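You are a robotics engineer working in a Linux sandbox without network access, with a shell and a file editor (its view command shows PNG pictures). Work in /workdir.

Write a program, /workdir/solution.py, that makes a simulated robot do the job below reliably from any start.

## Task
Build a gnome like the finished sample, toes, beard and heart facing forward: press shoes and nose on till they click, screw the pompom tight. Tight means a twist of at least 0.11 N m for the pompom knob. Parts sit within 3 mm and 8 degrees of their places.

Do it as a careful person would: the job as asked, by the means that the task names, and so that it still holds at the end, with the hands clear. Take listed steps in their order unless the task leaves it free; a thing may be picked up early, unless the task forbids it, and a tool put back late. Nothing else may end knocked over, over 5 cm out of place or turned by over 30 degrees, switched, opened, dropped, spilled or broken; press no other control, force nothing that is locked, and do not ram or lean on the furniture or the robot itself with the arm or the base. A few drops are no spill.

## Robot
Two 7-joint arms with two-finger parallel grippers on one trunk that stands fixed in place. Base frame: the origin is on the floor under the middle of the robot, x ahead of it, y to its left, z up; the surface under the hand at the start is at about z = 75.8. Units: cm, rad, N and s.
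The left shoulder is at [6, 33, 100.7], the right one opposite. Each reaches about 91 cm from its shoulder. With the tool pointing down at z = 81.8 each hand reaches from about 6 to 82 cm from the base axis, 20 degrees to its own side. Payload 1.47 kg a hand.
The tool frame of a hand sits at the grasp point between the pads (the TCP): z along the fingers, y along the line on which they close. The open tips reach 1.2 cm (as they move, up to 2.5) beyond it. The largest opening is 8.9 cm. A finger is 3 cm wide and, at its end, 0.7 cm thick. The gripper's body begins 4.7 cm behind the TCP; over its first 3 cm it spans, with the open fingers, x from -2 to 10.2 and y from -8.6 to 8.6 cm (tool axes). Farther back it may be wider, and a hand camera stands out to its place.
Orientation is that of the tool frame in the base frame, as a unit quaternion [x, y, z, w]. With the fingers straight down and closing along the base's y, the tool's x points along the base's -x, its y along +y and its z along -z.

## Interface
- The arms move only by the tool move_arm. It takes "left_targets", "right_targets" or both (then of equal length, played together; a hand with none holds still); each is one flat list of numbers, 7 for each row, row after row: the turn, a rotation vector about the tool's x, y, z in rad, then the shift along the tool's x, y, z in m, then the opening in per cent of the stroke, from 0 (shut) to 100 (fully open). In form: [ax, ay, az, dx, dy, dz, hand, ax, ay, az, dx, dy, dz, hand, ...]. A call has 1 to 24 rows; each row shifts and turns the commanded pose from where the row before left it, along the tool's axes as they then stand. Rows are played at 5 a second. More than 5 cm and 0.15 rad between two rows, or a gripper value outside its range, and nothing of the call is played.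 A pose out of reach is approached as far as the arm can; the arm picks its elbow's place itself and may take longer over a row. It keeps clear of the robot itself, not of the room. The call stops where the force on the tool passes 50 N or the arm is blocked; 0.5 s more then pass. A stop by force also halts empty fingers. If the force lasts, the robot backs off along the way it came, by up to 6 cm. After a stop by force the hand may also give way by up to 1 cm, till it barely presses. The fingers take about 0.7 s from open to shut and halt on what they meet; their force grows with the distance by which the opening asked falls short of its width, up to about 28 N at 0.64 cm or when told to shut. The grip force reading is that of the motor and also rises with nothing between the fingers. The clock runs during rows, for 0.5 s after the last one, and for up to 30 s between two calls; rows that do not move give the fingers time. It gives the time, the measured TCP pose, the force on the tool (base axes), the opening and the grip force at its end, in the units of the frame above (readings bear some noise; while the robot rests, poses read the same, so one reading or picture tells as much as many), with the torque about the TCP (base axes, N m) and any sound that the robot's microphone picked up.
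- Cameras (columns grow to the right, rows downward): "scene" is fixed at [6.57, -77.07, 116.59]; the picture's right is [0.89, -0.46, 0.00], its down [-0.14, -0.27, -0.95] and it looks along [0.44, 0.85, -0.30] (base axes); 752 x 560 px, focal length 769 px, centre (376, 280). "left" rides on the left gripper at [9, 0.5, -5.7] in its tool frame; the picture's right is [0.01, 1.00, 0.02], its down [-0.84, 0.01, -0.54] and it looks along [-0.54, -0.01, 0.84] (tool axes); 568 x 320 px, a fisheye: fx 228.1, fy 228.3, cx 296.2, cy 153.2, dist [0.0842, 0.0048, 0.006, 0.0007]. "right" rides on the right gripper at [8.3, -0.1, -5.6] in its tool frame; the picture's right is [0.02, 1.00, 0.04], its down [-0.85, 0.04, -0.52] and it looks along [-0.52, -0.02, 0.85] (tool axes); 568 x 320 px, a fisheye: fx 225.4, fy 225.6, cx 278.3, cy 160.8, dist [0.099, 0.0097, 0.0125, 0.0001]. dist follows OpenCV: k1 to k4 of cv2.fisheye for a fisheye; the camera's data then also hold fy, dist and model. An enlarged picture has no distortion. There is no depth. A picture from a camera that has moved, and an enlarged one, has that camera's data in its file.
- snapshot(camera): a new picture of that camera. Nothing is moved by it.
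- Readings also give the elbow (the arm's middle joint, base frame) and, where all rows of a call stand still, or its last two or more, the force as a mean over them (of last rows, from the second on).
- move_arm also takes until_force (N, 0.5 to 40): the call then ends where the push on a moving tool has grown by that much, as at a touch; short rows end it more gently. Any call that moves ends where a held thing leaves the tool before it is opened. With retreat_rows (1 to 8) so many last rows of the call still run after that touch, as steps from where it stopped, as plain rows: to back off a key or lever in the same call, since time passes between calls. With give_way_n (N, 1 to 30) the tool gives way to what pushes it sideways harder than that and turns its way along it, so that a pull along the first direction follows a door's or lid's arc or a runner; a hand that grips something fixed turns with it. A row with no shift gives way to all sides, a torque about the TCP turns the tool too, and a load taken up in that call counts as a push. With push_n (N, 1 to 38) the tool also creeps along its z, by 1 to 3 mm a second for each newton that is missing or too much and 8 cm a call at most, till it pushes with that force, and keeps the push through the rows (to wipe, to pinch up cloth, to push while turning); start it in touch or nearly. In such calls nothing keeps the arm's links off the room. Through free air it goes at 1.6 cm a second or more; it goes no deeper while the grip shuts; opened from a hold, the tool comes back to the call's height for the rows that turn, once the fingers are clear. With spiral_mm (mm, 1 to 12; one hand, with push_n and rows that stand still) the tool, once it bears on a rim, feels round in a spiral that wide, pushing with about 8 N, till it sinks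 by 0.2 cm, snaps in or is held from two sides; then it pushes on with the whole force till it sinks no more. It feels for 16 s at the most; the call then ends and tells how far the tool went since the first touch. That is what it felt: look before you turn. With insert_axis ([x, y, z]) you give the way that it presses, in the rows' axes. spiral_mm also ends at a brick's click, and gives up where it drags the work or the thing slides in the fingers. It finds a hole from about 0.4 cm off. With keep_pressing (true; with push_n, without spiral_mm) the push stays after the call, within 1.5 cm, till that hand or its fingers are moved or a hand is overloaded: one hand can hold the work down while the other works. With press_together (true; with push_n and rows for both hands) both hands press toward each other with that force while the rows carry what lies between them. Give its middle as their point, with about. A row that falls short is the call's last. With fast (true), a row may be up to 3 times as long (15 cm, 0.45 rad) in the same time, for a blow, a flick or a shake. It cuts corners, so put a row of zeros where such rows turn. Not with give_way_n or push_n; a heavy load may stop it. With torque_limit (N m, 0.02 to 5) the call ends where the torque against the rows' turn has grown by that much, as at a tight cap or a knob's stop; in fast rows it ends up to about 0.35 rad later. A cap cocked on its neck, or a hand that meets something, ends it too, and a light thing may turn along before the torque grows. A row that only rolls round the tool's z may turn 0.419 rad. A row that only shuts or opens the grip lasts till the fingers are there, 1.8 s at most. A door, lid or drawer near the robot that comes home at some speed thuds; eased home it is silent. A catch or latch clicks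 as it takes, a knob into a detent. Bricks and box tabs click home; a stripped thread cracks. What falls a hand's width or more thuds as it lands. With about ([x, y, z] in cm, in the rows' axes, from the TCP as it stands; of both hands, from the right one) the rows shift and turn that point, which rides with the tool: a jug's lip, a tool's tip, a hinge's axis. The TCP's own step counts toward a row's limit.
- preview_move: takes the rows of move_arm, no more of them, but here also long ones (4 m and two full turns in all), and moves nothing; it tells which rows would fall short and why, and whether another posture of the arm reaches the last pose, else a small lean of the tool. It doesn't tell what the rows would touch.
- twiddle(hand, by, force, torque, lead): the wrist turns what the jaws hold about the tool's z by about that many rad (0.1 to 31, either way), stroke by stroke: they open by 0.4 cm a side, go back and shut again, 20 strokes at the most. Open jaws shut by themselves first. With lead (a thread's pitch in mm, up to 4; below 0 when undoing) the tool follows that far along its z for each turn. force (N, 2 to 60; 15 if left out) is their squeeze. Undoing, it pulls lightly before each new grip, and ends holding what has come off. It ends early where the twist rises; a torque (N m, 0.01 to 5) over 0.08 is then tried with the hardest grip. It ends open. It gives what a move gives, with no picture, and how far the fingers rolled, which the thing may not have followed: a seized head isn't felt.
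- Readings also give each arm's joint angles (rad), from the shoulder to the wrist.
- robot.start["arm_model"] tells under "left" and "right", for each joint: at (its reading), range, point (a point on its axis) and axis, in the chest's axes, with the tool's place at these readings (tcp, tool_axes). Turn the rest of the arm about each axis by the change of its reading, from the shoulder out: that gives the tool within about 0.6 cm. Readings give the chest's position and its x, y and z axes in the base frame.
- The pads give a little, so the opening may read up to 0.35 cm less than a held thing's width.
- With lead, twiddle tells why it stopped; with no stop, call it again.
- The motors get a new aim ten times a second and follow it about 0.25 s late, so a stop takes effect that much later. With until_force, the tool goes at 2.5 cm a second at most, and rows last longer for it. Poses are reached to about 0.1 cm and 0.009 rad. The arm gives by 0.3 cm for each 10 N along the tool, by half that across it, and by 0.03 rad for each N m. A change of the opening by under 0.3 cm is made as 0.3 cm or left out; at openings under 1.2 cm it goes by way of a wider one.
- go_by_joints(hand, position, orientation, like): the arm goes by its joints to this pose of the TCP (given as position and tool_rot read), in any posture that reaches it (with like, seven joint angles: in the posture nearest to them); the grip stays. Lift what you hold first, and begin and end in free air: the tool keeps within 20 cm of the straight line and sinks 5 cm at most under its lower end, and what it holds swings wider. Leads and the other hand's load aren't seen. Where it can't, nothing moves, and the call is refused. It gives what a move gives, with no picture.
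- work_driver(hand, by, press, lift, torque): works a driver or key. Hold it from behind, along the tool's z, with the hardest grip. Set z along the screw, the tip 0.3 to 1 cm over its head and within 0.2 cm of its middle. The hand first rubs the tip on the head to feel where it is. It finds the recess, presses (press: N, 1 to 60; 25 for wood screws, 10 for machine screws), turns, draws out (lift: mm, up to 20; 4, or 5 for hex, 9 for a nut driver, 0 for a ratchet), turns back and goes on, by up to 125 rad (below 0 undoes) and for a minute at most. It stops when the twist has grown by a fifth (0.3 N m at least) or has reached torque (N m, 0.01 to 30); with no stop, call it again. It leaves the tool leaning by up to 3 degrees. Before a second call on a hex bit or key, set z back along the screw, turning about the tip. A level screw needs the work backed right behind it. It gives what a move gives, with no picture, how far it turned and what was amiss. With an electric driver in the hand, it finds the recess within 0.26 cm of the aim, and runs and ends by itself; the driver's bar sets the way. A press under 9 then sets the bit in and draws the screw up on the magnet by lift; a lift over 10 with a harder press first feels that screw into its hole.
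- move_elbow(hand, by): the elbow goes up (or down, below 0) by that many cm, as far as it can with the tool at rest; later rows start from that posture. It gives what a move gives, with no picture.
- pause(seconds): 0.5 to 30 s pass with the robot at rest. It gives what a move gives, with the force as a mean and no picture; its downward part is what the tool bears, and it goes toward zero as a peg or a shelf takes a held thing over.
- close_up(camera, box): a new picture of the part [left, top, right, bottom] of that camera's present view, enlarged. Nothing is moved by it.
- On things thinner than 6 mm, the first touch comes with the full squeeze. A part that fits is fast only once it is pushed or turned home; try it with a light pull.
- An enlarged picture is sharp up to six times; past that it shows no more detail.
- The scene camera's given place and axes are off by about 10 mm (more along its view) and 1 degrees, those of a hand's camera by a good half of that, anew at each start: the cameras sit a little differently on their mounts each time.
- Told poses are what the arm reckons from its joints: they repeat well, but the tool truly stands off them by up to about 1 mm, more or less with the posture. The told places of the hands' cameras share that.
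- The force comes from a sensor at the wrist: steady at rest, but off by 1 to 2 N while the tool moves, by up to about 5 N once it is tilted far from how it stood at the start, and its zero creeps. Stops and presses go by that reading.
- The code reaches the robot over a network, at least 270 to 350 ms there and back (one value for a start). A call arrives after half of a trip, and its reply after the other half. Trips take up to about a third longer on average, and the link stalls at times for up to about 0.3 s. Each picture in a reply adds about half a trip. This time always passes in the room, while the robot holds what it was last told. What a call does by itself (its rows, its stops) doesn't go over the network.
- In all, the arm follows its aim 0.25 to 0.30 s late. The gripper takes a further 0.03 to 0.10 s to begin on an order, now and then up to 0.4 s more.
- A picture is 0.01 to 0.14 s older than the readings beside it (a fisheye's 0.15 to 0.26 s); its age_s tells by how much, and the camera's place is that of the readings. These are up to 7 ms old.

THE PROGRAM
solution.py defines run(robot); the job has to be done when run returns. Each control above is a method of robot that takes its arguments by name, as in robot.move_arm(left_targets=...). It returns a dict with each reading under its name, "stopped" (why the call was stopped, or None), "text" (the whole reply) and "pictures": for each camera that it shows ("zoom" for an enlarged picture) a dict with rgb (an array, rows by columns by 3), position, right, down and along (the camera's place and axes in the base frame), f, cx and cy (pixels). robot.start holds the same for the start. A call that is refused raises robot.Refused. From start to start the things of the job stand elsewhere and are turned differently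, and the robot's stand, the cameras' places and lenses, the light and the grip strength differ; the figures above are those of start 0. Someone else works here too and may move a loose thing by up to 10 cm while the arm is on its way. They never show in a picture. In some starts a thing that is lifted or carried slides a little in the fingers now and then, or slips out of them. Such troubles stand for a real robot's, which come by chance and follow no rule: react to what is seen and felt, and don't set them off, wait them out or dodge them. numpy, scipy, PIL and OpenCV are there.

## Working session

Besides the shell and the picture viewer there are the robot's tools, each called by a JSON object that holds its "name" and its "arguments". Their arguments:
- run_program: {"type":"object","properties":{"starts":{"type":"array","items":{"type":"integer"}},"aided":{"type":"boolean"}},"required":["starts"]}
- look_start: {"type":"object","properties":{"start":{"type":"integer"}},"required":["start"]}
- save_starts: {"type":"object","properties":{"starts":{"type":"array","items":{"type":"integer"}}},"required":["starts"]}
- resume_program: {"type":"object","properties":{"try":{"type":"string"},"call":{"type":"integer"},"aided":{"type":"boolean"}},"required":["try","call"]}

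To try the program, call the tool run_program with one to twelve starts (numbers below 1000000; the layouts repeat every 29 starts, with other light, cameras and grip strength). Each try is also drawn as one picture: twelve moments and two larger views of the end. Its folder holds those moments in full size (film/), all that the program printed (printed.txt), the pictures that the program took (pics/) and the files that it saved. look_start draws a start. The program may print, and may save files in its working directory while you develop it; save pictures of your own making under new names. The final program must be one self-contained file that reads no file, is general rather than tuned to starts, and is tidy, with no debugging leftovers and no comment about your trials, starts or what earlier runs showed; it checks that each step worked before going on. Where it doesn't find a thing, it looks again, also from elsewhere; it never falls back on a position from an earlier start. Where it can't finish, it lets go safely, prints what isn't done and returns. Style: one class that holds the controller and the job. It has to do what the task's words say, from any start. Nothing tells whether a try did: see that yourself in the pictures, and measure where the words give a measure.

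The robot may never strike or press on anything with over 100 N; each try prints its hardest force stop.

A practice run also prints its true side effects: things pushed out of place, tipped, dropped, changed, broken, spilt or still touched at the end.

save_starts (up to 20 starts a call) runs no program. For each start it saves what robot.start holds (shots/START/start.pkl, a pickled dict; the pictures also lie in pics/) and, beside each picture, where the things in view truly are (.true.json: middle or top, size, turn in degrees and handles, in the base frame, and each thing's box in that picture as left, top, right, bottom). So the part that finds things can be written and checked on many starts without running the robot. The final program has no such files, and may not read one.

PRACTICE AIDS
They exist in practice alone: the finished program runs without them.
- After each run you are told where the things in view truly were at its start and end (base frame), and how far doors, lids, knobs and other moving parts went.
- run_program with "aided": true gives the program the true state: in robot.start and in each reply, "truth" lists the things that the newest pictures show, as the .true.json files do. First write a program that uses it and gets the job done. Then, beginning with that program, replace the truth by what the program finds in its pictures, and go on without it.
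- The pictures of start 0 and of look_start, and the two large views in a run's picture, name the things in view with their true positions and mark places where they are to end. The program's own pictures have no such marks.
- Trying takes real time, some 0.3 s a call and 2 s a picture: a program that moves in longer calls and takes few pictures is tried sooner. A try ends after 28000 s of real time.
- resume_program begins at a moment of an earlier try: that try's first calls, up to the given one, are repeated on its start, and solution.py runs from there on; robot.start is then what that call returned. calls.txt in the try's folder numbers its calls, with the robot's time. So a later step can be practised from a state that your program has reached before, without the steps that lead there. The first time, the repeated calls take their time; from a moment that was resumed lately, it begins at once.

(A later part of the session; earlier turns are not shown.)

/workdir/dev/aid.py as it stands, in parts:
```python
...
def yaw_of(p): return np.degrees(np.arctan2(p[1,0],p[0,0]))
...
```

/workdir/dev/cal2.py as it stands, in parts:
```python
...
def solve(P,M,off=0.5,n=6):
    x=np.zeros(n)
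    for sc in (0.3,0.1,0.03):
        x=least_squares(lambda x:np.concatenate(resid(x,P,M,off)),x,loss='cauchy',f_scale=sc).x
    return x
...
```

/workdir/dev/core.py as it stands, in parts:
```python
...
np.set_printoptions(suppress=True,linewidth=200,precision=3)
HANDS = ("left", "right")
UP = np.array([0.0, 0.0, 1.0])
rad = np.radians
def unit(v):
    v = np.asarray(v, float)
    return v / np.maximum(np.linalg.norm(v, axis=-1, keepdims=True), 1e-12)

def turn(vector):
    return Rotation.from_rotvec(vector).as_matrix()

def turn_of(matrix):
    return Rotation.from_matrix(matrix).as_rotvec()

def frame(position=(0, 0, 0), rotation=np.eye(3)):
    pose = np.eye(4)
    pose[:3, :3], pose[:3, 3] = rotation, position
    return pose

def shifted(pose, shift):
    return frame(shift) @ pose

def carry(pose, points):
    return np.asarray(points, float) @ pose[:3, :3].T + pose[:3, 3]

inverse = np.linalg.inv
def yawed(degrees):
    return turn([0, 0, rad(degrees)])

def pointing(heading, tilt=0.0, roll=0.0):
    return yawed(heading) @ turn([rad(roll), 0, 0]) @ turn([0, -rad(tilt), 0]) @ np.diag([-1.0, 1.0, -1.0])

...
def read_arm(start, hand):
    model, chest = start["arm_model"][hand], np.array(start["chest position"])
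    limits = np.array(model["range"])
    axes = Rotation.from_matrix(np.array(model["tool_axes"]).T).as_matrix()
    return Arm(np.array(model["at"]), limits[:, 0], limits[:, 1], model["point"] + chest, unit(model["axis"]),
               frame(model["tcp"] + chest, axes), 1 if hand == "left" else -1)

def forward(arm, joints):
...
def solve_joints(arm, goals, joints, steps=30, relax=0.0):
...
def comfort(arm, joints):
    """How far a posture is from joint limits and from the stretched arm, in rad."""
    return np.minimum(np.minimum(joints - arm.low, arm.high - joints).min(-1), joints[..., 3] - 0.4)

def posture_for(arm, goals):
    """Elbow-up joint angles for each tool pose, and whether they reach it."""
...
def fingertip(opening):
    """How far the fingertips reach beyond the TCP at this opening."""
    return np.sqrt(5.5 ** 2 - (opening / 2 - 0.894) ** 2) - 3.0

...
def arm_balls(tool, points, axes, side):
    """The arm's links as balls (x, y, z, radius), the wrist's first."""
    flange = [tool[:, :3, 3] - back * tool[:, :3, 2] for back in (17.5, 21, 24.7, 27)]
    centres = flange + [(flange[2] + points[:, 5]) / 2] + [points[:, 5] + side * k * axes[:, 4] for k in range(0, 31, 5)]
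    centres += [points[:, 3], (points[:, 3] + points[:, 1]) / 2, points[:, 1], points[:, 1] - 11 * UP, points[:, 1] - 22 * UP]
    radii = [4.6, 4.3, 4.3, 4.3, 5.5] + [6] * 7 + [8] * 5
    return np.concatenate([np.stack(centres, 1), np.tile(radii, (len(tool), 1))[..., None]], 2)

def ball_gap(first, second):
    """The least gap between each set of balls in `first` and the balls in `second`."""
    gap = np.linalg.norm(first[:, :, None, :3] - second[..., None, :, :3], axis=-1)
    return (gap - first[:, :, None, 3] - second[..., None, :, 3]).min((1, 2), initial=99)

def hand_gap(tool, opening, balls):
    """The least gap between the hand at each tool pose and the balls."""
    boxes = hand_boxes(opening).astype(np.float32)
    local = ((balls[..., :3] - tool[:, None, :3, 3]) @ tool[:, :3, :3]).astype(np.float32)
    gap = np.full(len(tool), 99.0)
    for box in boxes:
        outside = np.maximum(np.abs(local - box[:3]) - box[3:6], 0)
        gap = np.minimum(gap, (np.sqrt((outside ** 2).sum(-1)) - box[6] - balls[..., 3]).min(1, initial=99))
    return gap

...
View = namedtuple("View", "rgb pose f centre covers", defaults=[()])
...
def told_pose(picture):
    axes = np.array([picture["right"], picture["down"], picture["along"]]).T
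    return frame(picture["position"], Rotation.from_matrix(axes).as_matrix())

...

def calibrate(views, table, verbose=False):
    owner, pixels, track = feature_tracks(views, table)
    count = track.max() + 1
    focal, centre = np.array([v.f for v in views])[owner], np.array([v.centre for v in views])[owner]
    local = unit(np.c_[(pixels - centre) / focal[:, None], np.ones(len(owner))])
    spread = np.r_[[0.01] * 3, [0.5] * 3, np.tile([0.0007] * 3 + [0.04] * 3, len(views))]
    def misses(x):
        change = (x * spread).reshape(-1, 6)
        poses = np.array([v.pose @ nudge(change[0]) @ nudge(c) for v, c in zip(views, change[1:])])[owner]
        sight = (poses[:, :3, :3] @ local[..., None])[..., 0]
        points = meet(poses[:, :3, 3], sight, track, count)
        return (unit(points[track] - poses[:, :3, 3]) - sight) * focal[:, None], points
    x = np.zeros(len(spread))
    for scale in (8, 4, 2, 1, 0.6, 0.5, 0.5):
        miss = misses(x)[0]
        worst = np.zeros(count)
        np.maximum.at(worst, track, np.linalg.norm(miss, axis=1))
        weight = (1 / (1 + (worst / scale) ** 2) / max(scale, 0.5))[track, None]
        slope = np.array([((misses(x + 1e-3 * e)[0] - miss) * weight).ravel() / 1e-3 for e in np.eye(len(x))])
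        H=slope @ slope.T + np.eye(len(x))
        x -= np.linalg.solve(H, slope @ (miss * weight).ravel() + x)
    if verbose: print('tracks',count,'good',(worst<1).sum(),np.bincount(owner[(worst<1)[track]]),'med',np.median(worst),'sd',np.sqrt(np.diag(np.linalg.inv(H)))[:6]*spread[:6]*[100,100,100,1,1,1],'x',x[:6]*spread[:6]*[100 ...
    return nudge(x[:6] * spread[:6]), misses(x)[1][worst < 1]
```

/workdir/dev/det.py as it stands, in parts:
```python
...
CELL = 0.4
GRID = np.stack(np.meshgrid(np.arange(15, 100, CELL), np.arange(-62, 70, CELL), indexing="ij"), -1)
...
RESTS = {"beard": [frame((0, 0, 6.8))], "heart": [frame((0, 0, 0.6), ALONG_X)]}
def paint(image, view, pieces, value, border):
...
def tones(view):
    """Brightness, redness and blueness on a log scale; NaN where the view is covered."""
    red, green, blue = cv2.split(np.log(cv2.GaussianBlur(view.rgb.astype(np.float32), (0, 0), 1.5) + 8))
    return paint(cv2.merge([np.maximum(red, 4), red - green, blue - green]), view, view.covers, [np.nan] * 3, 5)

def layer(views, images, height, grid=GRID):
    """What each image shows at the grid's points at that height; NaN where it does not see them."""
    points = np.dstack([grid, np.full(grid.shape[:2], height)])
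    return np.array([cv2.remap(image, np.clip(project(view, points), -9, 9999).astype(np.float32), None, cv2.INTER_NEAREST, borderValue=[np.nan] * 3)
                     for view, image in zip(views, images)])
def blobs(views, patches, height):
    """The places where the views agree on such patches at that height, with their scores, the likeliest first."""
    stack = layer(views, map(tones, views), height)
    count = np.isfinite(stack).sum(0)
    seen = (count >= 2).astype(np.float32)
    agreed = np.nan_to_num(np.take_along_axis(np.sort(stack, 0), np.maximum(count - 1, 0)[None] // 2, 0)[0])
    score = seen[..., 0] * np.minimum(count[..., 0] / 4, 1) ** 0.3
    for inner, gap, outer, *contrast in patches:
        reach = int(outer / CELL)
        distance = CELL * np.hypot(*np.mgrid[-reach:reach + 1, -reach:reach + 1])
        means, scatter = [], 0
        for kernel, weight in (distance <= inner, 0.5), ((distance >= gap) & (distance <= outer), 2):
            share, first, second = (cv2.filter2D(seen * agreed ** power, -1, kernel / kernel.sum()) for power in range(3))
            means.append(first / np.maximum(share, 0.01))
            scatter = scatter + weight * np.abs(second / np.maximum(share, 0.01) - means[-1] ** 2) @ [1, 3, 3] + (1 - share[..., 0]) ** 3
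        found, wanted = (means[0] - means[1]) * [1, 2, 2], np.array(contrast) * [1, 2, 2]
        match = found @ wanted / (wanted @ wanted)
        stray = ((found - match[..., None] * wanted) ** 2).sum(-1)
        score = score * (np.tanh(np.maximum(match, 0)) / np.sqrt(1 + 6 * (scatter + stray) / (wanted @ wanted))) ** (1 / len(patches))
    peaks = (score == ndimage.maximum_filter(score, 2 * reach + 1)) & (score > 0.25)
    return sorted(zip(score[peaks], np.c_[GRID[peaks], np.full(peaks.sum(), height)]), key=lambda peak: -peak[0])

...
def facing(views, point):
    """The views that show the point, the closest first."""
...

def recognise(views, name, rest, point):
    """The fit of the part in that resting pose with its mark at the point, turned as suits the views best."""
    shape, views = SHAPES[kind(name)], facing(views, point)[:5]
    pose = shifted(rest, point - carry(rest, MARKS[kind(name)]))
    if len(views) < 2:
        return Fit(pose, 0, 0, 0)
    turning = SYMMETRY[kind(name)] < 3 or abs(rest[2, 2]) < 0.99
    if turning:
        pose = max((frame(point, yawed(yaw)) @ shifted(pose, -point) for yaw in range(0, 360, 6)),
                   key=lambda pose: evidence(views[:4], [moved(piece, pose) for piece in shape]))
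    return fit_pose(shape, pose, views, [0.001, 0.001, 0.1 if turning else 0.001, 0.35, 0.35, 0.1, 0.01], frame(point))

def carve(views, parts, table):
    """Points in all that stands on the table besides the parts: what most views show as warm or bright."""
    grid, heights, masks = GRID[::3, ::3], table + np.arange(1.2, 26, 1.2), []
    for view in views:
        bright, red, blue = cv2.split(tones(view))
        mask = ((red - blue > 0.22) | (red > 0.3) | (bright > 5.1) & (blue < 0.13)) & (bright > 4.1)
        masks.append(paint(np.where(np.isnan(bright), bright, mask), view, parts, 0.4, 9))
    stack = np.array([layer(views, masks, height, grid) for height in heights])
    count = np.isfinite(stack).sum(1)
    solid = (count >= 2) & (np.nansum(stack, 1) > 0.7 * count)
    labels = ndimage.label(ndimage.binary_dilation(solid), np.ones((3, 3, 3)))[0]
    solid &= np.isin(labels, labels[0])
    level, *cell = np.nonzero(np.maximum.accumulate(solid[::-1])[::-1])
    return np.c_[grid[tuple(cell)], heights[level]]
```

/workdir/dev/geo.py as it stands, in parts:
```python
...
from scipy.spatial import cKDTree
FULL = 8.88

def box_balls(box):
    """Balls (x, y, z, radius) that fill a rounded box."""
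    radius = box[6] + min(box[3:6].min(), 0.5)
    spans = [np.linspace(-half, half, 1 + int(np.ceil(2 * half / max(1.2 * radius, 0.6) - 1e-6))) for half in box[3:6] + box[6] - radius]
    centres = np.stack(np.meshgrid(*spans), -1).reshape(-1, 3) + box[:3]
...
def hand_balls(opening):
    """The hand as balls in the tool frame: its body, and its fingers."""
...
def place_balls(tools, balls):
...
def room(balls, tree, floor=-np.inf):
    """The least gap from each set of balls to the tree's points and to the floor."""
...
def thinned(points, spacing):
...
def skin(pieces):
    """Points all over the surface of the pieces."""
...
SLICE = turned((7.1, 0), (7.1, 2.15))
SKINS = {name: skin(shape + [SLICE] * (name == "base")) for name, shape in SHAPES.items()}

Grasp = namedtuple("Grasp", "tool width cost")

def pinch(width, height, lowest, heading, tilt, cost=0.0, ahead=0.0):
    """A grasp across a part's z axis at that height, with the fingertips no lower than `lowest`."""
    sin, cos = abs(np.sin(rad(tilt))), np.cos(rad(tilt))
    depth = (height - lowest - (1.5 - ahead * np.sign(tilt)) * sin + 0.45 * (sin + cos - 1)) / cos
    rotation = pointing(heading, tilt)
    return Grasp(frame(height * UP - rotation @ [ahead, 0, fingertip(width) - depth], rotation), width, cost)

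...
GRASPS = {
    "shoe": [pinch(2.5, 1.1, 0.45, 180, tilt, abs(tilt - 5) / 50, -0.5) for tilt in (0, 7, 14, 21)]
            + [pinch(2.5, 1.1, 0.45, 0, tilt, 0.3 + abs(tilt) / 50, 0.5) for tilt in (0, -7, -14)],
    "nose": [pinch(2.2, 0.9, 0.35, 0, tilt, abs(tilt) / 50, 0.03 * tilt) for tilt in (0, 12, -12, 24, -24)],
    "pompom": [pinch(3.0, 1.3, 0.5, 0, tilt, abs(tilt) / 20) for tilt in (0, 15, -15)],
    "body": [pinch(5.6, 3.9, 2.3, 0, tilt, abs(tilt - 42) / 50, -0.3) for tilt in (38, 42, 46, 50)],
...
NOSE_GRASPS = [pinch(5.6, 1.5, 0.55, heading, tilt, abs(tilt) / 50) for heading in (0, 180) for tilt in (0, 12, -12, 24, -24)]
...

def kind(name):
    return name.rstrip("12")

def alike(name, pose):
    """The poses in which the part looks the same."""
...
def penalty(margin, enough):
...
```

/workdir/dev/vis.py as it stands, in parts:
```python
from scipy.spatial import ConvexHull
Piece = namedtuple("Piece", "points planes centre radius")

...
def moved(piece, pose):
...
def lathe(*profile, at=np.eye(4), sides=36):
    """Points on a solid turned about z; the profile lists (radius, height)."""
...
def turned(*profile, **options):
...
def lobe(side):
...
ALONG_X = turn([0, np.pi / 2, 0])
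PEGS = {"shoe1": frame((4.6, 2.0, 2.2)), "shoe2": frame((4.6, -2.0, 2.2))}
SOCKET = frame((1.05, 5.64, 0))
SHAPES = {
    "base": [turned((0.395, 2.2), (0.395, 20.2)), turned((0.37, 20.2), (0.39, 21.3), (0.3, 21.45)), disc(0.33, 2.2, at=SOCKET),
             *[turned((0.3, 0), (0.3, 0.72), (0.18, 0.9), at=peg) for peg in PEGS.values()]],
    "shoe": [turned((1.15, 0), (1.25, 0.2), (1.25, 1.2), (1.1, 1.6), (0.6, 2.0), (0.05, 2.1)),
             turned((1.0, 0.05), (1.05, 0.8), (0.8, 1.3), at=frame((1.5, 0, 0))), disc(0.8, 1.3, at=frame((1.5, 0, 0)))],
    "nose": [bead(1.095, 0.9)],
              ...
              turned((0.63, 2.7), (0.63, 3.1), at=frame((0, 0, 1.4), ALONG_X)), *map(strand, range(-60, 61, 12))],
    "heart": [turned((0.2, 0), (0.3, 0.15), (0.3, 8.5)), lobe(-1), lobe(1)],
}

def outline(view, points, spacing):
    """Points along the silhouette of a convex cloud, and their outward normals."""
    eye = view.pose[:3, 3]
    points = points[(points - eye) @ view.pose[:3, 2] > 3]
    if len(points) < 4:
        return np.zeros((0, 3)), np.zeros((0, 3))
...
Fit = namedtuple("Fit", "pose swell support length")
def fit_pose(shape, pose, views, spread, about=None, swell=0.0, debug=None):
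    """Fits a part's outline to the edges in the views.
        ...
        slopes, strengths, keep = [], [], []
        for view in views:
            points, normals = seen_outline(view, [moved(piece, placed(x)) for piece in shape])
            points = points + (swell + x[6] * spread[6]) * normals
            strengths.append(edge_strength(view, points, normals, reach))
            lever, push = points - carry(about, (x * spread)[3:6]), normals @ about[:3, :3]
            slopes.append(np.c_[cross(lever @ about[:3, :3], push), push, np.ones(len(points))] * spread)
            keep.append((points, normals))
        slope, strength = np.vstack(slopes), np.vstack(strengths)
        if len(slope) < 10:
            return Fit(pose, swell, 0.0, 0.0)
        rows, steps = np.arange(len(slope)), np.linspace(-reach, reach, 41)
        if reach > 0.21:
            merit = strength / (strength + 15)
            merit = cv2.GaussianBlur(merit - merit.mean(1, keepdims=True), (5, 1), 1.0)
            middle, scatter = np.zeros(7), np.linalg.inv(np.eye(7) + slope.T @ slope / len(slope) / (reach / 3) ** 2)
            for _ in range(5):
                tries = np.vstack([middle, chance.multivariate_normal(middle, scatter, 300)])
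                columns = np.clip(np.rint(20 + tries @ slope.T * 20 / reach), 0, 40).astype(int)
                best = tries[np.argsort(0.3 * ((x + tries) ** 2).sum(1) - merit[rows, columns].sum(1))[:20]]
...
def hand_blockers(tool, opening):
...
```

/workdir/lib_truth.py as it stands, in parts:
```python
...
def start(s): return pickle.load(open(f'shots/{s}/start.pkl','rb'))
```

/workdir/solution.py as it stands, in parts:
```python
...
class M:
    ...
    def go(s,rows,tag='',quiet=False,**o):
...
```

View /workdir/pics/a.png

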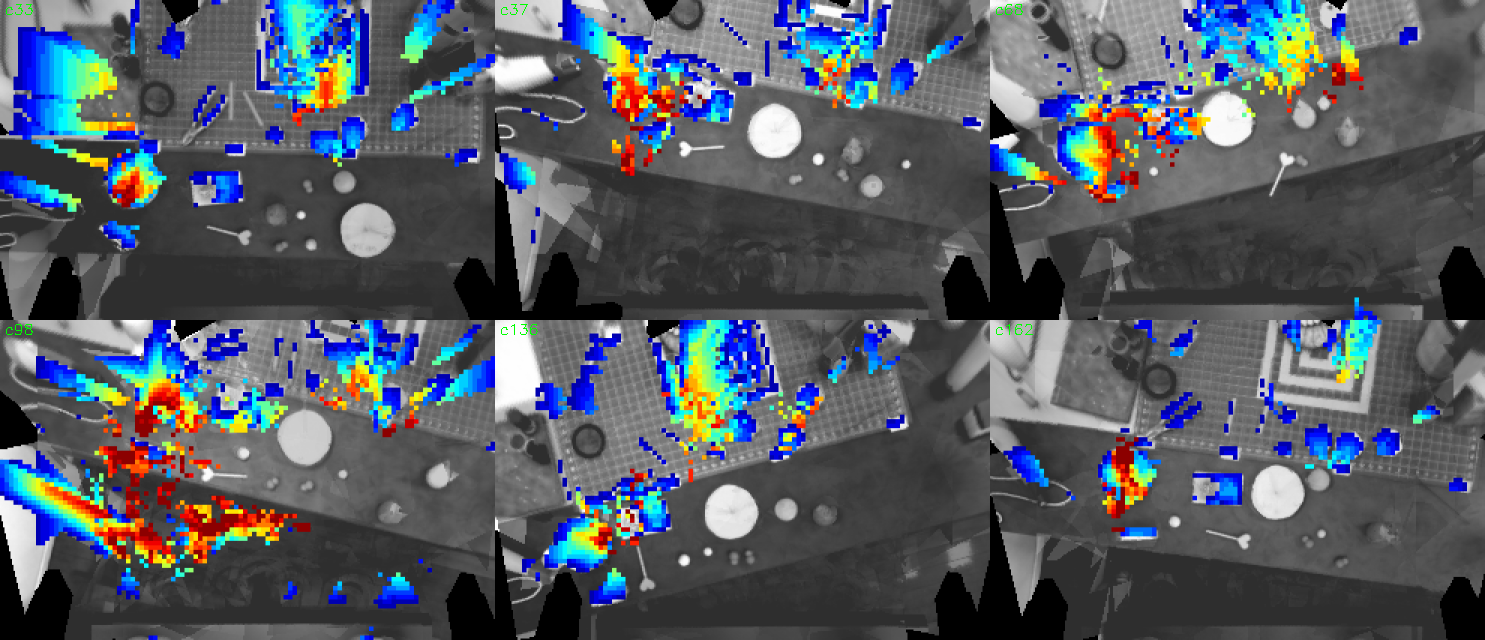

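```bash
cd /workdir
grep -E "^==|steps|left to go|over|heard|stopped" runs/008_start0/printed.txt | cut -c1-260 | head -50; grep -E "fit" runs/008_start0/printed.txt | cut -c1-150 | sed -n '1,8p;22,30p'
```

```text
== shoe1 #47
over #74 t121 r [52.82 -9.15 82.4 ] F [0.0, -0.4, 0.4] T [0.03, 0.04, 0.01] w 2.44
    #89 t139 r [52.83 -9.17 81.1 ] F [-6.9, -2.6, 16.1] T [0.18, 0.08, 0.07] w 2.44 heard: snap
  steps  0.20:0 0.32:0 0.49:0 0.58:0 0.77:0 0.98:0 1.07:-0 1.14:3 1.16:3 1.17:6 1.18:9 1.19:12 1.19:14 1.30:16 1.30:18 1.30:21 1.31:23 1.32:26 1.32:28 1.33:29
  left to go -0.10042295456026724
== shoe2 #105
over #138 t204 r [49.71 -6.68 82.32] F [-0.2, -0.3, 0.6] T [0.01, 0.02, 0.01] w 2.44
    #151 t220 r [49.72 -6.61 81.09] F [-2.7, -1.4, 10.5] T [0.07, 0.05, 0.01] w 2.44 heard: snap
  steps  0.09:-0 0.21:0 0.42:0 0.45:1 0.73:0 0.85:0 0.95:0 1.05:2 1.09:3 1.11:5 1.13:7 1.23:10 1.23:11 1.25:14 1.30:15 1.46:15 1.47:18 1.47:19 1.47:22 1.47:24
  left to go -0.3247123169655751
== body #169
over #199 t289 r [ 55.41  -4.2  102.41] F [0.4, 0.5, 1.4] T [-0.23, -0.08, 0.06] w 5.56
  steps  0.20:-0 0.48:0 0.71:0 0.95:0 1.30:0 1.51:0
  steps  0.11:0 0.26:-0 0.42:-0 0.56:-0 0.61:3 0.62:8
  left to go -0.05326059781889669
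== nose #221
over #269 t399 r [44.68  5.69 90.96] F [-0.1, -1.1, 0.9] T [0.05, 0.11, 0.08] w 2.11
  steps  0.16:-0 0.31:-0 0.49:0 0.63:0 0.80:0 0.92:-0 1.08:-0 1.22:0 1.31:0 1.44:3 1.53:5 1.64:6 1.71:8 1.79:9 1.90:11 2.05:13 2.20:13 2.31:13 2.41:15 2.45:16
  left to go -1.2319239337442136
    #306 t450 l [51.56 24.33 85.34] F [-0.4, -0.1, 0.6] T [0.02, -0.06, 0.0] w 5.6 stopped in row 12 (left hand): the force on the tool changed by as much as was asked; the commanded pose now lies on the row's line, as far along as the tool got
  left to go 0.04285542929066821
== beard #308
    #327 t481 l [ 54.14  -1.68 114.29] F [-0.6, -0.3, -0.3] T [0.07, -0.08, 0.03] w 5.6 heard: thud
over #338 t495 l [ 55.7   -1.89 100.66] F [-0.5, -0.4, -0.2] T [0.08, -0.06, 0.01] w 5.6
  steps  0.24:-0 0.51:-0 0.78:0 1.01:0 1.24:-0 1.57:-0
    #346 t505 l [55.73 -1.98 99.05] F [-0.6, 0.6, 0.3] T [0.03, -0.07, 0.04] w 5.6 stopped in row 2 (left hand): the force on the tool changed by as much as was asked; the commanded pose now lies on the row's line, as far along as the tool got
  steps  0.14:-0 0.29:-1 0.43:-1 0.65:-1 0.73:-1 0.85:-1 1.09:-0 1.16:-0
  left to go 10.181413328156085
    #355 t516 l [55.73 -1.93 97.89] F [-0.4, -0.4, 0.4] T [0.1, -0.06, 0.0] w 6.29 heard: thud
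== heart #362
over #395 t576 r [57.35 -8.95 84.88] F [0.6, -0.9, 1.8] T [-0.1, 0.19, 0.12] w 0.6
  steps  0.01:3 0.02:5 0.07:8 0.09:11 0.08:12
  left to go 2.0375043302261444
    #404 t588 r [ 54.4  -13.1   87.14] F [0.6, -1.3, 1.6] T [-0.07, 0.18, 0.15] w 1.27 heard: thud, thud
== hat #410
over #441 t642 l [ 54.87  -3.12 104.34] F [-0.6, 0.2, -0.1] T [-0.02, -0.11, -0.01] w 4.12
  steps  0.20:0 0.48:-0 0.70:-0 0.96:-0 1.22:-0 1.50:0
  steps  0.04:1 0.30:1 0.39:1 0.59:1 0.60:3 0.60:6
  left to go 0.04364443066108899
== pompom #463
over #486 t706 l [ 54.92  -3.12 100.74] F [-0.6, -0.1, -0.1] T [0.03, -0.11, 0.0] w 2.93
  steps  0.12:0 0.23:0 0.34:0 0.44:1 0.56:1 0.86:-1 0.86:-0 0.87:2 0.87:4 0.87:5 0.89:7
  left to go 0.72383628748104
    #501 t860 l [ 54.63  -2.48 101.29] F [-0.2, -0.3, 1.5] T [0.06, -0.05, -0.02] w 0.0 fingers rolled: 0.0 strokes: 0 stopped: the grip shut on nothing
 fit0 #56 shoe1 None [ 61.73 -28.15  75.85] 87.8 d [-0.01  0.05  0.05] [-0.  -0.  -0.2] sw -0.004 sup 0.99 len 27
 fit1 #63 shoe1 right [ 61.73 -28.17  75.9 ] 88.1 d [-0.02 -0.    0.05] [-0.  -0.2  0.2] sw 0.001 sup 0.79 len 8
 fit2 #71 base None [54.81 -3.12 75.84] -126.3 d [-0.07 -0.04  0.04] [ 0.  -0.  -0.3] sw 0.005 sup 0.95 len 38
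 fit3 #72 shoe1 right [53.79 -8.04 83.95] -125.6 d [-0.06  0.01 -0.08] [ 0.  -1.4  0.1] sw 0.001 sup 0.86 len 8
 fit4 #97 shoe1 right [53.75 -7.97 78.02] -126.0 d [0.05 0.01 0.08] [ 0.  -1.8  0. ] sw 0.001 sup 0.92 len 9
 fit5 #105 base None [54.78 -3.19 75.83] -126.3 d [ 0.08  0.02 -0.01] [-0. -0. -0.] sw 0.002 sup 0.93 len 72
 fit6 #115 shoe2 None [31.31 25.87 75.75] -100.3 d [-0.03 -0.01 -0.05] [-0.  -0.  -0.3] sw -0.002 sup 0.99 len 28
 fit7 #123 shoe2 right [31.3  25.89 75.79] -100.2 d [-0.02 -0.01  0.04] [ 0.  -0.1  0.1] sw 0.003 sup 0.84 len 8
 fit21 #260 beard left [48.09  8.11 84.75] -140.0 d [-0.08  0.    0.03] [0.  0.8 0. ] sw 0.007 sup 1.00 len 15
 fit22 #267 beard left [48.08  8.02 84.76] -144.9 d [ 0.07  0.05 -0.04] [-0.  -0.2 -3.6] sw 0.002 sup 0.89 len 77
 fit23 #268 nose right [43.78  4.44 92.15] -139.9 d [ 0.02 -0.02 -0.02] [-0.   0.2 -0.1] sw 0.014 sup 1.00 len 5
 fit24 #292 nose right [47.53  7.9  87.41] -140.2 d [ 0.07 -0.01  0.24] [-0.  -0.2 -0.1] sw 0.014 sup 1.00 len 5
 fit25 #300 nose beard [46.9   7.45 87.91] -140.7 d [ 0.05 -0.12  0.14] [ 0.  0. -0.] sw 0.002 sup 1.00 len 14
 fit26 #303 beard left [48.1   8.09 84.7 ] -144.6 d [-0.11 -0.04  0.02] [0.  0.2 0.2] sw 0.007 sup 0.99 len 19
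 fit27 #316 beard None [51.84 24.32 82.68] -176.7 d [-0.17  0.02  0.01] [ 0.1  0.1 -1. ] sw -0.011 sup 0.92 len 41
 fit28 #324 beard left [51.86 24.34 82.66] -176.7 d [-0.02 -0.01 -0.02] [ 0.3  0.1 -0.1] sw -0.017 sup 0.63 len 29
 fit29 #333 base None [54.87 -3.26 75.87] -126.0 d [-0.17  0.    0.01] [ 0.2  0.1 -0.5] sw 0.004 sup 0.87 len 70
```

```bash
cd /workdir/dev && mkdir -p old && cp *.py old/ && rm -f base.py cal?.py ctl.py e?.py load.py t_kin.py t_m.py t_fit.py && python - <<'E'
s=open('core.py').read()
a=s.index('HANDS =')
s='''"""Builds the gnome: finds the parts with the hand cameras, fits them one by one and checks each."""
from collections import namedtuple
from functools import lru_cache
from itertools import product

import cv2
import numpy as np
from scipy import ndimage
from scipy.sparse import coo_matrix
from scipy.sparse.csgraph import connected_components
from scipy.spatial import ConvexHull, cKDTree
from scipy.spatial.transform import Rotation

'''+s[a:]
a=s.index('def hand_gap'); b=s.index('View = ')
s=s[:a]+s[b:]
s=s.replace('HANDS = ("left", "right")','HANDS = ("left", "right")\nOTHER = {"left": "right", "right": "left"}')
s='\n'.join(l for l in s.split('\n') if not l.startswith('    if verbose'))
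s=s.replace(', verbose=False','').replace("        H=slope @ slope.T + np.eye(len(x))\n        x -= np.linalg.solve(H,","        x -= np.linalg.solve(slope @ slope.T + np.eye(len(x)),")
open('core.py','w').write(s+'\n')
s=open('vis.py').read().replace('from scipy.spatial import ConvexHull\n','')
s=s.replace('''lobe(-1), lobe(1)],
}
''','''lobe(-1), lobe(1)],
}
SEATS = {**PEGS, "body": frame((0, 0, 2.2)), "nose": frame((3.1, 0, 1.4), ALONG_X), "beard": frame((0, 0, 8.8)),
         "heart": SOCKET @ frame((0, 0, 0.4)), "hat": frame((0, 0, 11.4)), "pompom": frame((0, 0, 20.2))}
ENTRIES = {"shoe": 0.9, "nose": 0.9, "heart": 1.8, **{name: 21.45 - SEATS[name][2, 3] for name in ("body", "beard", "hat", "pompom")}}
SYMMETRY = {"base": 1, "sample": 1, "shoe": 1, "beard": 1, "heart": 2, "body": 24, "hat": 24, "nose": 24, "pompom": 24}
SHAPES["sample"] = [moved(piece, SEATS[name]) for name in ("hat", "pompom", "heart") for piece in SHAPES[name]]
''')
open('vis.py','w').write(s+'\n')
s=open('geo.py').read(); s=s[s.index('FULL ='):]
a=s.index('SEATS = '); b=s.index('\ndef kind')
s=s[:a]+'''SHIFTING_GRASPS = {
    "shoe": [pinch(3.8, 1.1, 0.45, heading, tilt, 0.6 + abs(tilt) / 50, at=frame((0.65, 0, 0))) for heading in (90, 270) for tilt in (0, 12, -12)],
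    "pompom": [pinch(3.0, 1.3, 0.4, 0, tilt, abs(tilt) / 50, 0.025 * tilt) for tilt in (15, -15, 30, -30)],
    "hat": [pinch(4.2, 4.8, 3.9, 0, tilt, abs(tilt) / 20, 0.025 * tilt) for tilt in (25, -25)],
    "body": [pinch(5.6, 4.9, 3.6, 0, tilt, abs(tilt) / 50) for tilt in (0, 20, -20)],
    "beard": NOSE_GRASPS,
    "heart": [pinch(0.6, 0.6, 0.25, heading, 0, 0.3, at=frame((0.6, 0, along), ALONG_X.T)) for heading in (0, 180) for along in (6.5, 4.5)],
}
STEADYING_GRASPS = [pinch(0.0, 2.8, 2.8, heading, tilt, abs(abs(tilt) - 30) / 50, 1.2 * np.sign(tilt), frame((5.4, 0, 0)))
                    for heading in range(0, 360, 45) for tilt in (30, -30, -45) if tilt * np.cos(rad(heading)) < 1]
'''+s[b:]
s=s.replace("cost=0.0, ahead=0.0):","cost=0.0, ahead=0.0, at=np.eye(4)):").replace("return Grasp(frame(height * UP","return Grasp(at @ frame(height * UP")
s=s.replace('[pinch(3.0, 1.3, 0.5, 0, tilt, abs(tilt) / 20) for tilt in (0, 15, -15)]','[pinch(3.0, 1.3, 0.4, 0, 0)]')
s=s.replace('''SKINS = {name: skin(shape + [SLICE] * (name == "base")) for name, shape in SHAPES.items()}''','''BULK = {"base": [SLICE], "sample": [SLICE, turned((6.5, 2.2), (4, 11.5))]}
SKINS = {name: skin(shape + BULK.get(name, [])) for name, shape in SHAPES.items()}''')
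s+='''
def raised(height):
    """The way straight up by that much."""
    return lambda tools: shifted(tools, height * UP)

'''
open('geo.py','w').write(s)
s=open('det.py').read(); s=s[s.index('CELL ='):]
a=s.index('MARKS ='); b=s.index('RESTS =')
s=s[:a]+'''Look = namedtuple("Look", "mark merit patches")
LOOKS = {
    "base": Look((0, 0, 2.2), 0.17, [(6.5, 7.3, 9.5, 0.95, 0.03, -0.17)]),
    "sample": Look((0, 0, 2.2), 0.14, [(6.5, 7.3, 9.5, 0.7, 0.1, -0.1)]),
    "hat": Look((0, 0, 2.0), 0.25, [(2.5, 3.2, 4.4, 0.8, 0.48, 0.15)]),
    "body": Look((0, 0, 5.5), 0.22, [(2.6, 3.1, 4.4, 0.7, 0.0, 0.0)]),
    "beard": Look((0, 0, 2.6), 0.13, [(0.2, 0.9, 2.5, -1.0, 0.1, -0.1), (2.6, 3.1, 4.4, 0.5, -0.08, 0.06)]),
    "heart": Look((0, 0, 10.4), 0.3, [(1.3, 2.1, 3.0, 0.9, 1.05, 0.25)]),
    "pompom": Look((0, 0, 1.3), 0.3, [(1.3, 1.7, 2.7, 0.95, -0.03, -0.02)]),
    "nose": Look((0, 0, 0.9), 0.35, [(0.9, 1.3, 2.3, 0.95, 0.08, -0.15)]),
    "shoe": Look((0.6, 0, 1.0), 0.33, [(1.2, 1.9, 2.9, 0.4, 0.32, -0.22)]),
}
'''+s[b:]
s=s.replace('score > 0.25','score > 0.18')
s=s.replace('def recognise(views, name, rest, point):','def recognise(views, name, shape, rest, point):').replace("shape, views = SHAPES[kind(name)], facing(views, point)[:5]","views = facing(views, point)[:5]").replace("MARKS[kind(name)]","LOOKS[kind(name)].mark")
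a=s.index('def carve')
s=s[:a]+'''def carve(views, known, table):
    """Points in the low things that lie about besides the known pieces: what most views show as warm or bright."""
    grid, heights, masks = GRID[::2, ::2], table + np.arange(1, 5.6, 0.75), []
    for view in views:
        bright, red, blue = cv2.split(tones(view))
        mask = ((red - blue > 0.22) | (red > 0.3) | (bright > 5.1) & (blue < 0.13)) & (bright > 4.1)
        masks.append(paint(np.where(np.isnan(bright), bright, mask), view, known, 0.4, 9))
    stack = np.array([layer(views, masks, height, grid) for height in heights])
    count = np.isfinite(stack).sum(1)
    level, *cell = np.nonzero(np.minimum.accumulate((count >= 2) & (np.nansum(stack, 1) > 0.7 * count)))
    return np.c_[grid[tuple(cell)], heights[level]]

def mat_edge(view, table):
    """How far ahead the blue cutting mat begins; the parts lie in front of it."""
    bright, red, blue = np.moveaxis(layer([view], [tones(view)], table)[0], -1, 0)
    lane = np.isfinite(bright) & (np.abs(GRID[..., 1] - view.pose[1, 3]) < 12)
    bluish = lane & (bright > 4) & (blue > np.nanpercentile(blue, 30) + 0.12)
    rows = ndimage.uniform_filter1d(bluish.sum(1) / np.maximum(lane.sum(1), 1), 9) > 0.3
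    return GRID[rows, 0, 0].min(initial=85)

'''
open('det.py','w').write(s)
E
cat > job.py <<'E'
LEVER = np.array([55, 55, 35, 45, 25, 28, 12])
TOUR = [(-20, 36, -45, 30, 0), (-22, 12, 35, 42, 0), (-11, 2, 100, 10, 10), (-13, 12, 165, 0, 0),
        (8, 10, 180, 5, -15), (8, 34, 200, 8, 15), (-14, 38, 190, 0, 0), (-8, 28, 265, 22, -10)]
THINGS = ("base", "sample", "hat", "body", "beard", "heart", "pompom", "nose", "shoe1", "shoe2")
FEELING = [(0, 0), (0.2, 0), (-0.2, 0), (0, 0.2), (0, -0.2)]
SPARE = 1.8
TIGHT = 0.17
Reach = namedtuple("Reach", "cost hand grasp pose way joints before", defaults=[None] * 4)

def cheapest(reaches):
    return min(reaches, key=lambda reach: reach.cost, default=None)

def holds(grasps, hands=HANDS):
    return [Reach(grasp.cost, hand, grasp) for hand in hands for grasp in grasps]

def host(name):
    return "beard" if name == "nose" else "base"

class Trouble(Exception):
    """A step did not go as planned."""

class GnomeBuilder:
    def __init__(self, robot):
        self.robot, self.state = robot, robot.start
        self.arm = {hand: read_arm(robot.start, hand) for hand in HANDS}
        self.aim = {hand: self.tool(hand) for hand in HANDS}
        self.exit = dict(self.aim)
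        self.opening = dict.fromkeys(HANDS, FULL)
        self.lens = {hand: robot.start["pictures"][hand] for hand in HANDS}
        self.mount = {hand: inverse(self.tool(hand)) @ told_pose(self.lens[hand]) for hand in HANDS}
        self.fix, self.edge = {}, {}
        self.table = self.floor = TABLE
        self.parent = dict.fromkeys(THINGS)
        self.local = dict.fromkeys(THINGS, NOWHERE)
        self.clutter, self.bench, self.stand = np.zeros((0, 3)), None, None
        self.swell, self.clicks, self.clicked, self.done = {}, 0, set(), set()

    # ---- what is where

    def tool(self, hand):
        return frame(self.state[hand + "_position"], Rotation.from_quat(self.state[hand + "_tool_rot"]).as_matrix())

    def joints(self, hand):
        return np.array(self.state[hand + "_joint angles"])

    def width(self, hand):
        return self.state[hand + "_grip_width"]

    def force(self, hand):
        return np.array(self.state[hand + "_contact_force"])

    def twist(self, hand):
        return -self.tool(hand)[:3, 2] @ self.state[hand + "_ft_torque"]

    def pose(self, name):
        if name is None or name in HANDS:
            return self.tool(name) if name else np.eye(4)
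        return self.pose(self.parent[name]) @ self.local[name]

    def attach(self, name, parent, pose=None):
        self.local[name] = inverse(self.pose(parent)) @ (self.pose(name) if pose is None else pose)
        self.parent[name] = parent

    def missing(self):
        return [name for name in THINGS if self.parent[name] is None and np.allclose(self.local[name], NOWHERE)]

    def family(self, name):
        """The thing and all that rides on it."""
        return [name] + [member for child in THINGS if self.parent[child] == name for member in self.family(child)]

    def load(self, hand):
        return self.family(hand)[1:]

    def others(self, *names):
        return [thing for thing in THINGS if not any(thing in self.family(name) for name in names)]

    def pieces(self, names, origin=None):
        back = inverse(self.pose(origin))
        return [moved(piece, back @ self.pose(name)) for name in names for piece in SHAPES[kind(name)]]

    def solids(self, names):
        return self.pieces(names) + [moved(piece, self.pose(name)) for name in names for piece in BULK.get(name, [])]

    def surface(self, names, origin=None):
        back = inverse(self.pose(origin))
        return np.vstack([np.zeros((0, 3))] + [carry(back @ self.pose(name), SKINS[kind(name)]) for name in names])

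    def obstacles(self, *without):
        return cKDTree(np.vstack([self.clutter, self.surface(self.others(*without))]))

    def seat(self, name):
        return self.pose(host(name)) @ SEATS[name]

    def seated(self, name):
        """The right pose for the part that is nearest to its present one."""
        off, period = inverse(self.seat(name)) @ self.pose(name), 360 / SYMMETRY[kind(name)]
        return self.seat(name) @ frame(rotation=yawed(yaw_of(off) if period < 90 else period * round(yaw_of(off) / period)))

    def height(self, name):
        """How far the part is short of its seat."""
        return (inverse(self.seat(name)) @ self.pose(name))[2, 3]

    def holding(self, name, pose):
        """The tool pose that brings the held part to that pose."""
        return pose @ inverse(self.local[name])

    # ---- moving

    def call(self, control, **arguments):
        try:
            self.state = getattr(self.robot, control)(**arguments)
        except self.robot.Refused as refusal:
            raise Trouble(refusal)
        self.clicks += "snap" in str(self.state.get("heard"))
        return self.state["stopped"]

    def check_grips(self):
        for hand in HANDS:
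            if self.load(hand) and self.width(hand) < 0.25:
                name = self.load(hand)[0]
                self.attach(name, None, NOWHERE)
                raise Trouble("the %s slipped out" % kind(name))

    def move(self, hand, goal, step=2.5, rest=1, opening=None, **options):
        """A straight move of the tool; tells whether a limit among the options ended it."""
        if opening is not None:
            self.opening[hand] = min(opening, FULL)
        begin, grip = self.aim[hand], 100 * self.opening[hand] / FULL
        shift, twist = goal[:3, 3] - begin[:3, 3], turn_of(begin[:3, :3].T @ goal[:3, :3]).round(9)
        stride = 0.12 if shift.any() or twist[:2].any() else 0.4
        count = int(np.ceil(max(np.linalg.norm(shift) / step, np.linalg.norm(twist) / stride, 1e-6)))
        rows = [[*twist / count, *(shift / count / 100) @ begin[:3, :3] @ turn(twist * k / count), grip] for k in range(count)]
        rows += [[0] * 6 + [grip]] * rest
        stopped = None
        while rows and not stopped:
            stopped = self.call("move_arm", **{hand + "_targets": np.ravel(rows[:24]).tolist()}, **options)
            del rows[:24]
        short = np.linalg.norm((goal - self.tool(hand))[:3, 3]) > 0.8 + 0.15 * np.linalg.norm(self.force(hand))
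        self.aim[hand] = self.tool(hand) if stopped or short or "push_n" in options else goal
        self.check_grips()
        if (stopped or short) and not options:
            raise Trouble(stopped or "the %s arm falls short" % hand)
        return bool(stopped or short)

    def settle(self, hand, goal):
        """Moves to the goal and works off what the joints fall short by, at the held part if there is one."""
        point = self.local[self.load(hand)[0]][:3, 3] if self.load(hand) else np.zeros(3)
        self.move(hand, goal)
        for _ in range(3):
            miss = carry(goal, point) - carry(self.tool(hand), point)
            if np.linalg.norm(miss) < 0.06:
                break
            self.move(hand, shifted(self.aim[hand], 0.7 * miss))

    def glide(self, hand, goal):
        """A straight move that gives up when the hand keeps meeting something."""
        if all(self.move(hand, goal, step=1, rest=0, until_force=limit) for limit in (8, 8, 11, 15)):
            raise Trouble("something is in the %s hand's way" % hand)

    def feed(self, hand, goal, limit, step=0.2):
        """Steps toward the goal till the push reaches the limit or a click is heard; gives the push."""
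        begin, zero, clicks = self.aim[hand], self.force(hand), self.clicks
        way = (goal - begin)[:3, 3]
        for share in np.linspace(0, 1, 2 + int(np.linalg.norm(way) / step))[1:]:
            self.move(hand, shifted(begin, share * way), rest=0)
            push = (zero - self.force(hand)) @ unit(way)
            if push > limit or self.clicks > clicks:
                break
        return push

    def ease(self, hand):
        """Stops pushing."""
        self.move(hand, frame(self.tool(hand)[:3, 3], self.aim[hand][:3, :3]))

    def grip(self, hand, opening):
        self.move(hand, self.aim[hand], rest=0, opening=opening)
        return self.width(hand)

    def posed(self, hand, joints):
        """The tool's poses in these postures, with the hand (7) and the arm as rough balls."""
        tools, points, axes = forward(self.arm[hand], joints)
        return tools, np.concatenate([place_balls(tools, ROUGH_HAND), arm_balls(tools, points, axes, self.arm[hand].side)], 1)

    def body_gap(self, hand, balls):
        """The least gap from the posed arm to the other arm, and from its hand to its own upper arm."""
        neighbour = self.posed(OTHER[hand], self.joints(OTHER[hand]))[1][0]
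        return np.minimum(ball_gap(balls, neighbour), ball_gap(balls[:, :7], balls[:, 19:]))

    def clearance(self, hand, joints, tree):
        """The least gap between the arm, with what it holds, and all else, in each posture."""
        tools, balls = self.posed(hand, joints)
        load = thinned(self.surface(self.load(hand), hand), 1.0)
        fine = np.vstack([*hand_balls(round(self.width(hand), 1)), np.c_[load, np.full(len(load), 0.3)]])
        return np.minimum(room(np.concatenate([place_balls(tools, fine), balls[:, 7:19]], 1), tree, self.floor), self.body_gap(hand, balls))

    def clear_to(self, hand, goal):
        """Whether the short straight way to the goal is free and within reach."""
        (joints,), (reached,) = solve_joints(self.arm[hand], goal[None], [self.joints(hand)], 12)
        gaps = self.clearance(hand, np.linspace(self.joints(hand), joints, 4), self.obstacles(hand))
        return reached and comfort(self.arm[hand], joints) > 0.03 and gaps.min() > min(gaps[0] - 0.2, 1.2)

    def route(self, hand, goal):
        """Joint-space way points to the goal posture that keep clear of everything."""
        arm, here, tree = self.arm[hand], self.joints(hand), self.obstacles(hand)
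        ends = np.minimum(self.clearance(hand, np.array([here, goal]), tree) - 0.3, 2.5)

        def clear(way):
            path = np.vstack([np.linspace(a, b, 2 + int(np.abs((b - a) * LEVER).sum() / 2.5)) for a, b in zip(way, way[1:])])
            gone = np.cumsum(np.r_[0, np.abs(np.diff(path, axis=0) * LEVER).sum(1)])
            need = np.minimum(np.minimum(ends[0] + 0.05 * gone, ends[1] + 0.05 * (gone[-1] - gone)), 2.5)
            return all((self.clearance(hand, path[::skip], tree) >= need[::skip]).all() for skip in (6, 1))

        back = np.array([0, -1, 0, 0, 0, 0, 0])
        ways = [[]]
        for lift in (0.1, 0.2, 0.35, 0.5):
            ways += [[(here + goal) / 2 + lift * back], [here + lift * back, goal + lift * back]]
        chance = np.random.default_rng(0)
        ways += [[end + chance.uniform(0, 0.5) * back + chance.normal(0, 0.2, 7) for end in (here, goal)] for _ in range(300)]
        low = np.maximum(arm.low + 0.1, [-9, -1.05, -9, -9, -9, -9, -9])
        for vias in ways:
            way = [here, *[np.clip(via, low, arm.high - 0.1) for via in vias], goal]
            if clear(way):
                return way
        raise Trouble("no clear way for the %s arm" % hand)

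    def travel(self, hand, goal, posture=None):
        """Goes through free air to the goal, in a posture like the given one."""
        arm = self.arm[hand]
        (posture,), (reached,) = posture_for(arm, goal[None]) if posture is None else solve_joints(arm, goal[None], [posture], 15)
        if not reached:
            raise Trouble("out of the %s arm's reach" % hand)
        way = self.route(hand, posture)
        hops = [q for a, b in zip(way, way[1:]) for q in np.linspace(a, b, 2 + int(np.abs((b - a) * LEVER).sum() / 90))[1:]]
        for pose, joints in zip([*forward(arm, np.array(hops))[0][:-1], goal], hops):
            stopped = self.call("go_by_joints", hand=hand, position=pose[:3, 3].tolist(), like=joints.tolist(),
                                orientation=Rotation.from_matrix(pose[:3, :3]).as_quat().tolist())
            self.aim[hand] = self.exit[hand] = self.tool(hand) if stopped else pose
            self.check_grips()
            if stopped:
                raise Trouble(stopped)

    def withdraw(self, hand):
        """Takes the hand back to free air the way it came."""
        if not np.allclose(self.aim[hand], self.exit[hand]):
            self.move(hand, self.exit[hand], step=1.2, rest=0)

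    def park(self, hand):
        side = self.arm[hand].side
        rest = frame([30, 44 * side, self.table + 36], pointing(-90 * side))
        self.withdraw(hand)
        if np.linalg.norm(self.tool(hand) - rest) > 2:
            self.travel(hand, rest)

    # ---- looking

    def picture(self, hand, middle, half):
        """An enlarged picture of a square of the hand camera's view."""
        shot = self.robot.close_up(camera=hand, box=np.r_[middle - half, middle + half].tolist())["pictures"]["zoom"]
        fingers = [piece for side in HANDS for piece in hand_blockers(self.tool(side), self.width(side))]
        return View(shot["rgb"], told_pose(shot) @ self.fix.get(hand, np.eye(4)), shot["f"], np.array([shot["cx"], shot["cy"]]) - 0.5, fingers)

    def look(self, hand, name, margin):
        """An enlarged picture that holds the thing with that margin, as far as the lens sees."""
        lens, camera = self.lens[hand], self.tool(hand) @ self.mount[hand] @ self.fix[hand]
        local = carry(inverse(camera), self.surface(self.family(name)))
        angle = np.arctan2(np.hypot(local[:, 0], local[:, 1]), local[:, 2])
        bent = angle * np.polyval([*lens["dist"][::-1], 1], angle ** 2)
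        pixels = unit(local[:, :2]) * bent[:, None] * lens["f"] + [lens["cx"], lens["cy"]]
        pad, size = lens["f"] * margin / np.linalg.norm(local, axis=1, keepdims=True), np.array(lens["rgb"].shape[1::-1])
        low, high = np.clip((pixels - pad).min(0), 0, size), np.clip((pixels + pad).max(0), 0, size)
        half = np.clip((high - low).max() / 2, 35, 150)
        return self.picture(hand, np.clip((low + high) / 2, half, size - half), half)

    def look_twice(self, hand, name):
        """Pictures of the thing from either side of where the hand is, as far as there is room."""
        middle, views = self.aim[hand], []
        for stand in [stand if self.clear_to(hand, stand) else middle for stand in (middle @ frame((0, -3, 0)), middle @ frame((0, 3, 0)))]:
            self.move(hand, stand)
            views.append(self.look(hand, name, 1.5))
        self.move(hand, middle, rest=0)
        return views

    def covered(self, views, name):
        """The views with all else as what may hide the thing."""
        others = self.solids(self.others(name, *self.missing()))
        return [view._replace(covers=view.covers + others) for view in views]

    def refine(self, name, views, spread, about, swell=0.0):
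        """Fits the thing to the views near where it is thought to be, and farther off if it is not there."""
        shape, views, best = self.pieces(self.family(name), name), self.covered(views, name), None
        for scale in (1, 2.5):
            fit = fit_pose(shape, self.pose(name), views, np.r_[scale * np.array(spread[:6]), spread[6]], about, swell)
            best = fit if best is None or fit.support > best.support + 0.05 else best
            if best.support > 0.8:
                break
        return best

    def measure(self, name, views):
        """Places the thing anew by the views."""
        turning = 0.001 if SYMMETRY[kind(name)] > 2 else 0.03 if name == "base" else 0.08
        leaning = 0.02 if self.parent[name] in HANDS else 0.003
        about = self.pose(name) if self.parent[name] else frame(self.surface([name]).mean(0))
        fit = self.refine(name, views, [leaning, leaning, turning, 0.3, 0.3, 0.15, 0.01], about)
        if fit.support < 0.6:
            raise Trouble("the %s is not where it was" % kind(name))
        self.attach(name, self.parent[name], fit.pose)

    def check_hold(self, name, fresh=False):
        """Finds how the part sits in the fingers: a fresh grip centres and turns it, later it may slide between the pads."""
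        hand, pose = self.parent[name], self.pose(name)
        about = self.tool(hand) @ frame((0, 0, fingertip(self.width(hand)) - 0.8))
        spread = [0.005, 0.08, 0.02, 0.2, 0.02, 0.2, 0.002]
        if fresh:
            about[:3, :3] = pose[:3, :3] @ yawed(yaw_of(inverse(pose) @ about @ frame(rotation=yawed(90))) - 90)
            spread, self.swell[name] = [0.01, 0.01, 0.1, 0.03, 0.1, 0.03, 0.03], 0.0
        fit = self.refine(name, [self.look(hand, name, 1.0)], spread, about, self.swell[name])
        if fit.support < 0.45:
            raise Trouble("the %s is not in the hand as it should be" % kind(name))
        self.attach(name, hand, fit.pose)
        self.swell[name] = fit.swell

    def overlook(self, hand, x, y, heading, slant, roll):
        """A wide picture from high up, looking `slant` degrees from straight down; from nearer by if x is out of reach."""
        arm, lens = self.arm[hand], self.lens[hand]
        rotation = pointing(arm.side * heading, slant - 32, arm.side * roll)
        tool = frame([x, arm.side * y, self.table + 40] - rotation @ self.mount[hand][:3, 3], rotation)
        tools = np.array([shifted(tool, (-back, 0, 0)) for back in (0, 4, -4, 8, -8, 12, 16, 20)])
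        joints, reached = posture_for(arm, tools)
        easy = reached & (comfort(arm, joints) > 0.1) & (self.body_gap(hand, self.posed(hand, joints)[1]) > 3)
        self.travel(hand, tools[easy.argmax()])
        self.move(hand, self.aim[hand], rest=0)
        return self.picture(hand, np.array([lens["cx"], lens["cy"]]), 140)

    def tour(self, hand, ahead):
        """Pictures of the hand's half of the table; its first tour also calibrates its camera."""
        self.grip(hand, FULL)
        if hand not in self.edge:
            self.edge[hand] = np.clip(mat_edge(self.overlook(hand, 40, 15, 20, 40, 0), self.table), 52, 80)
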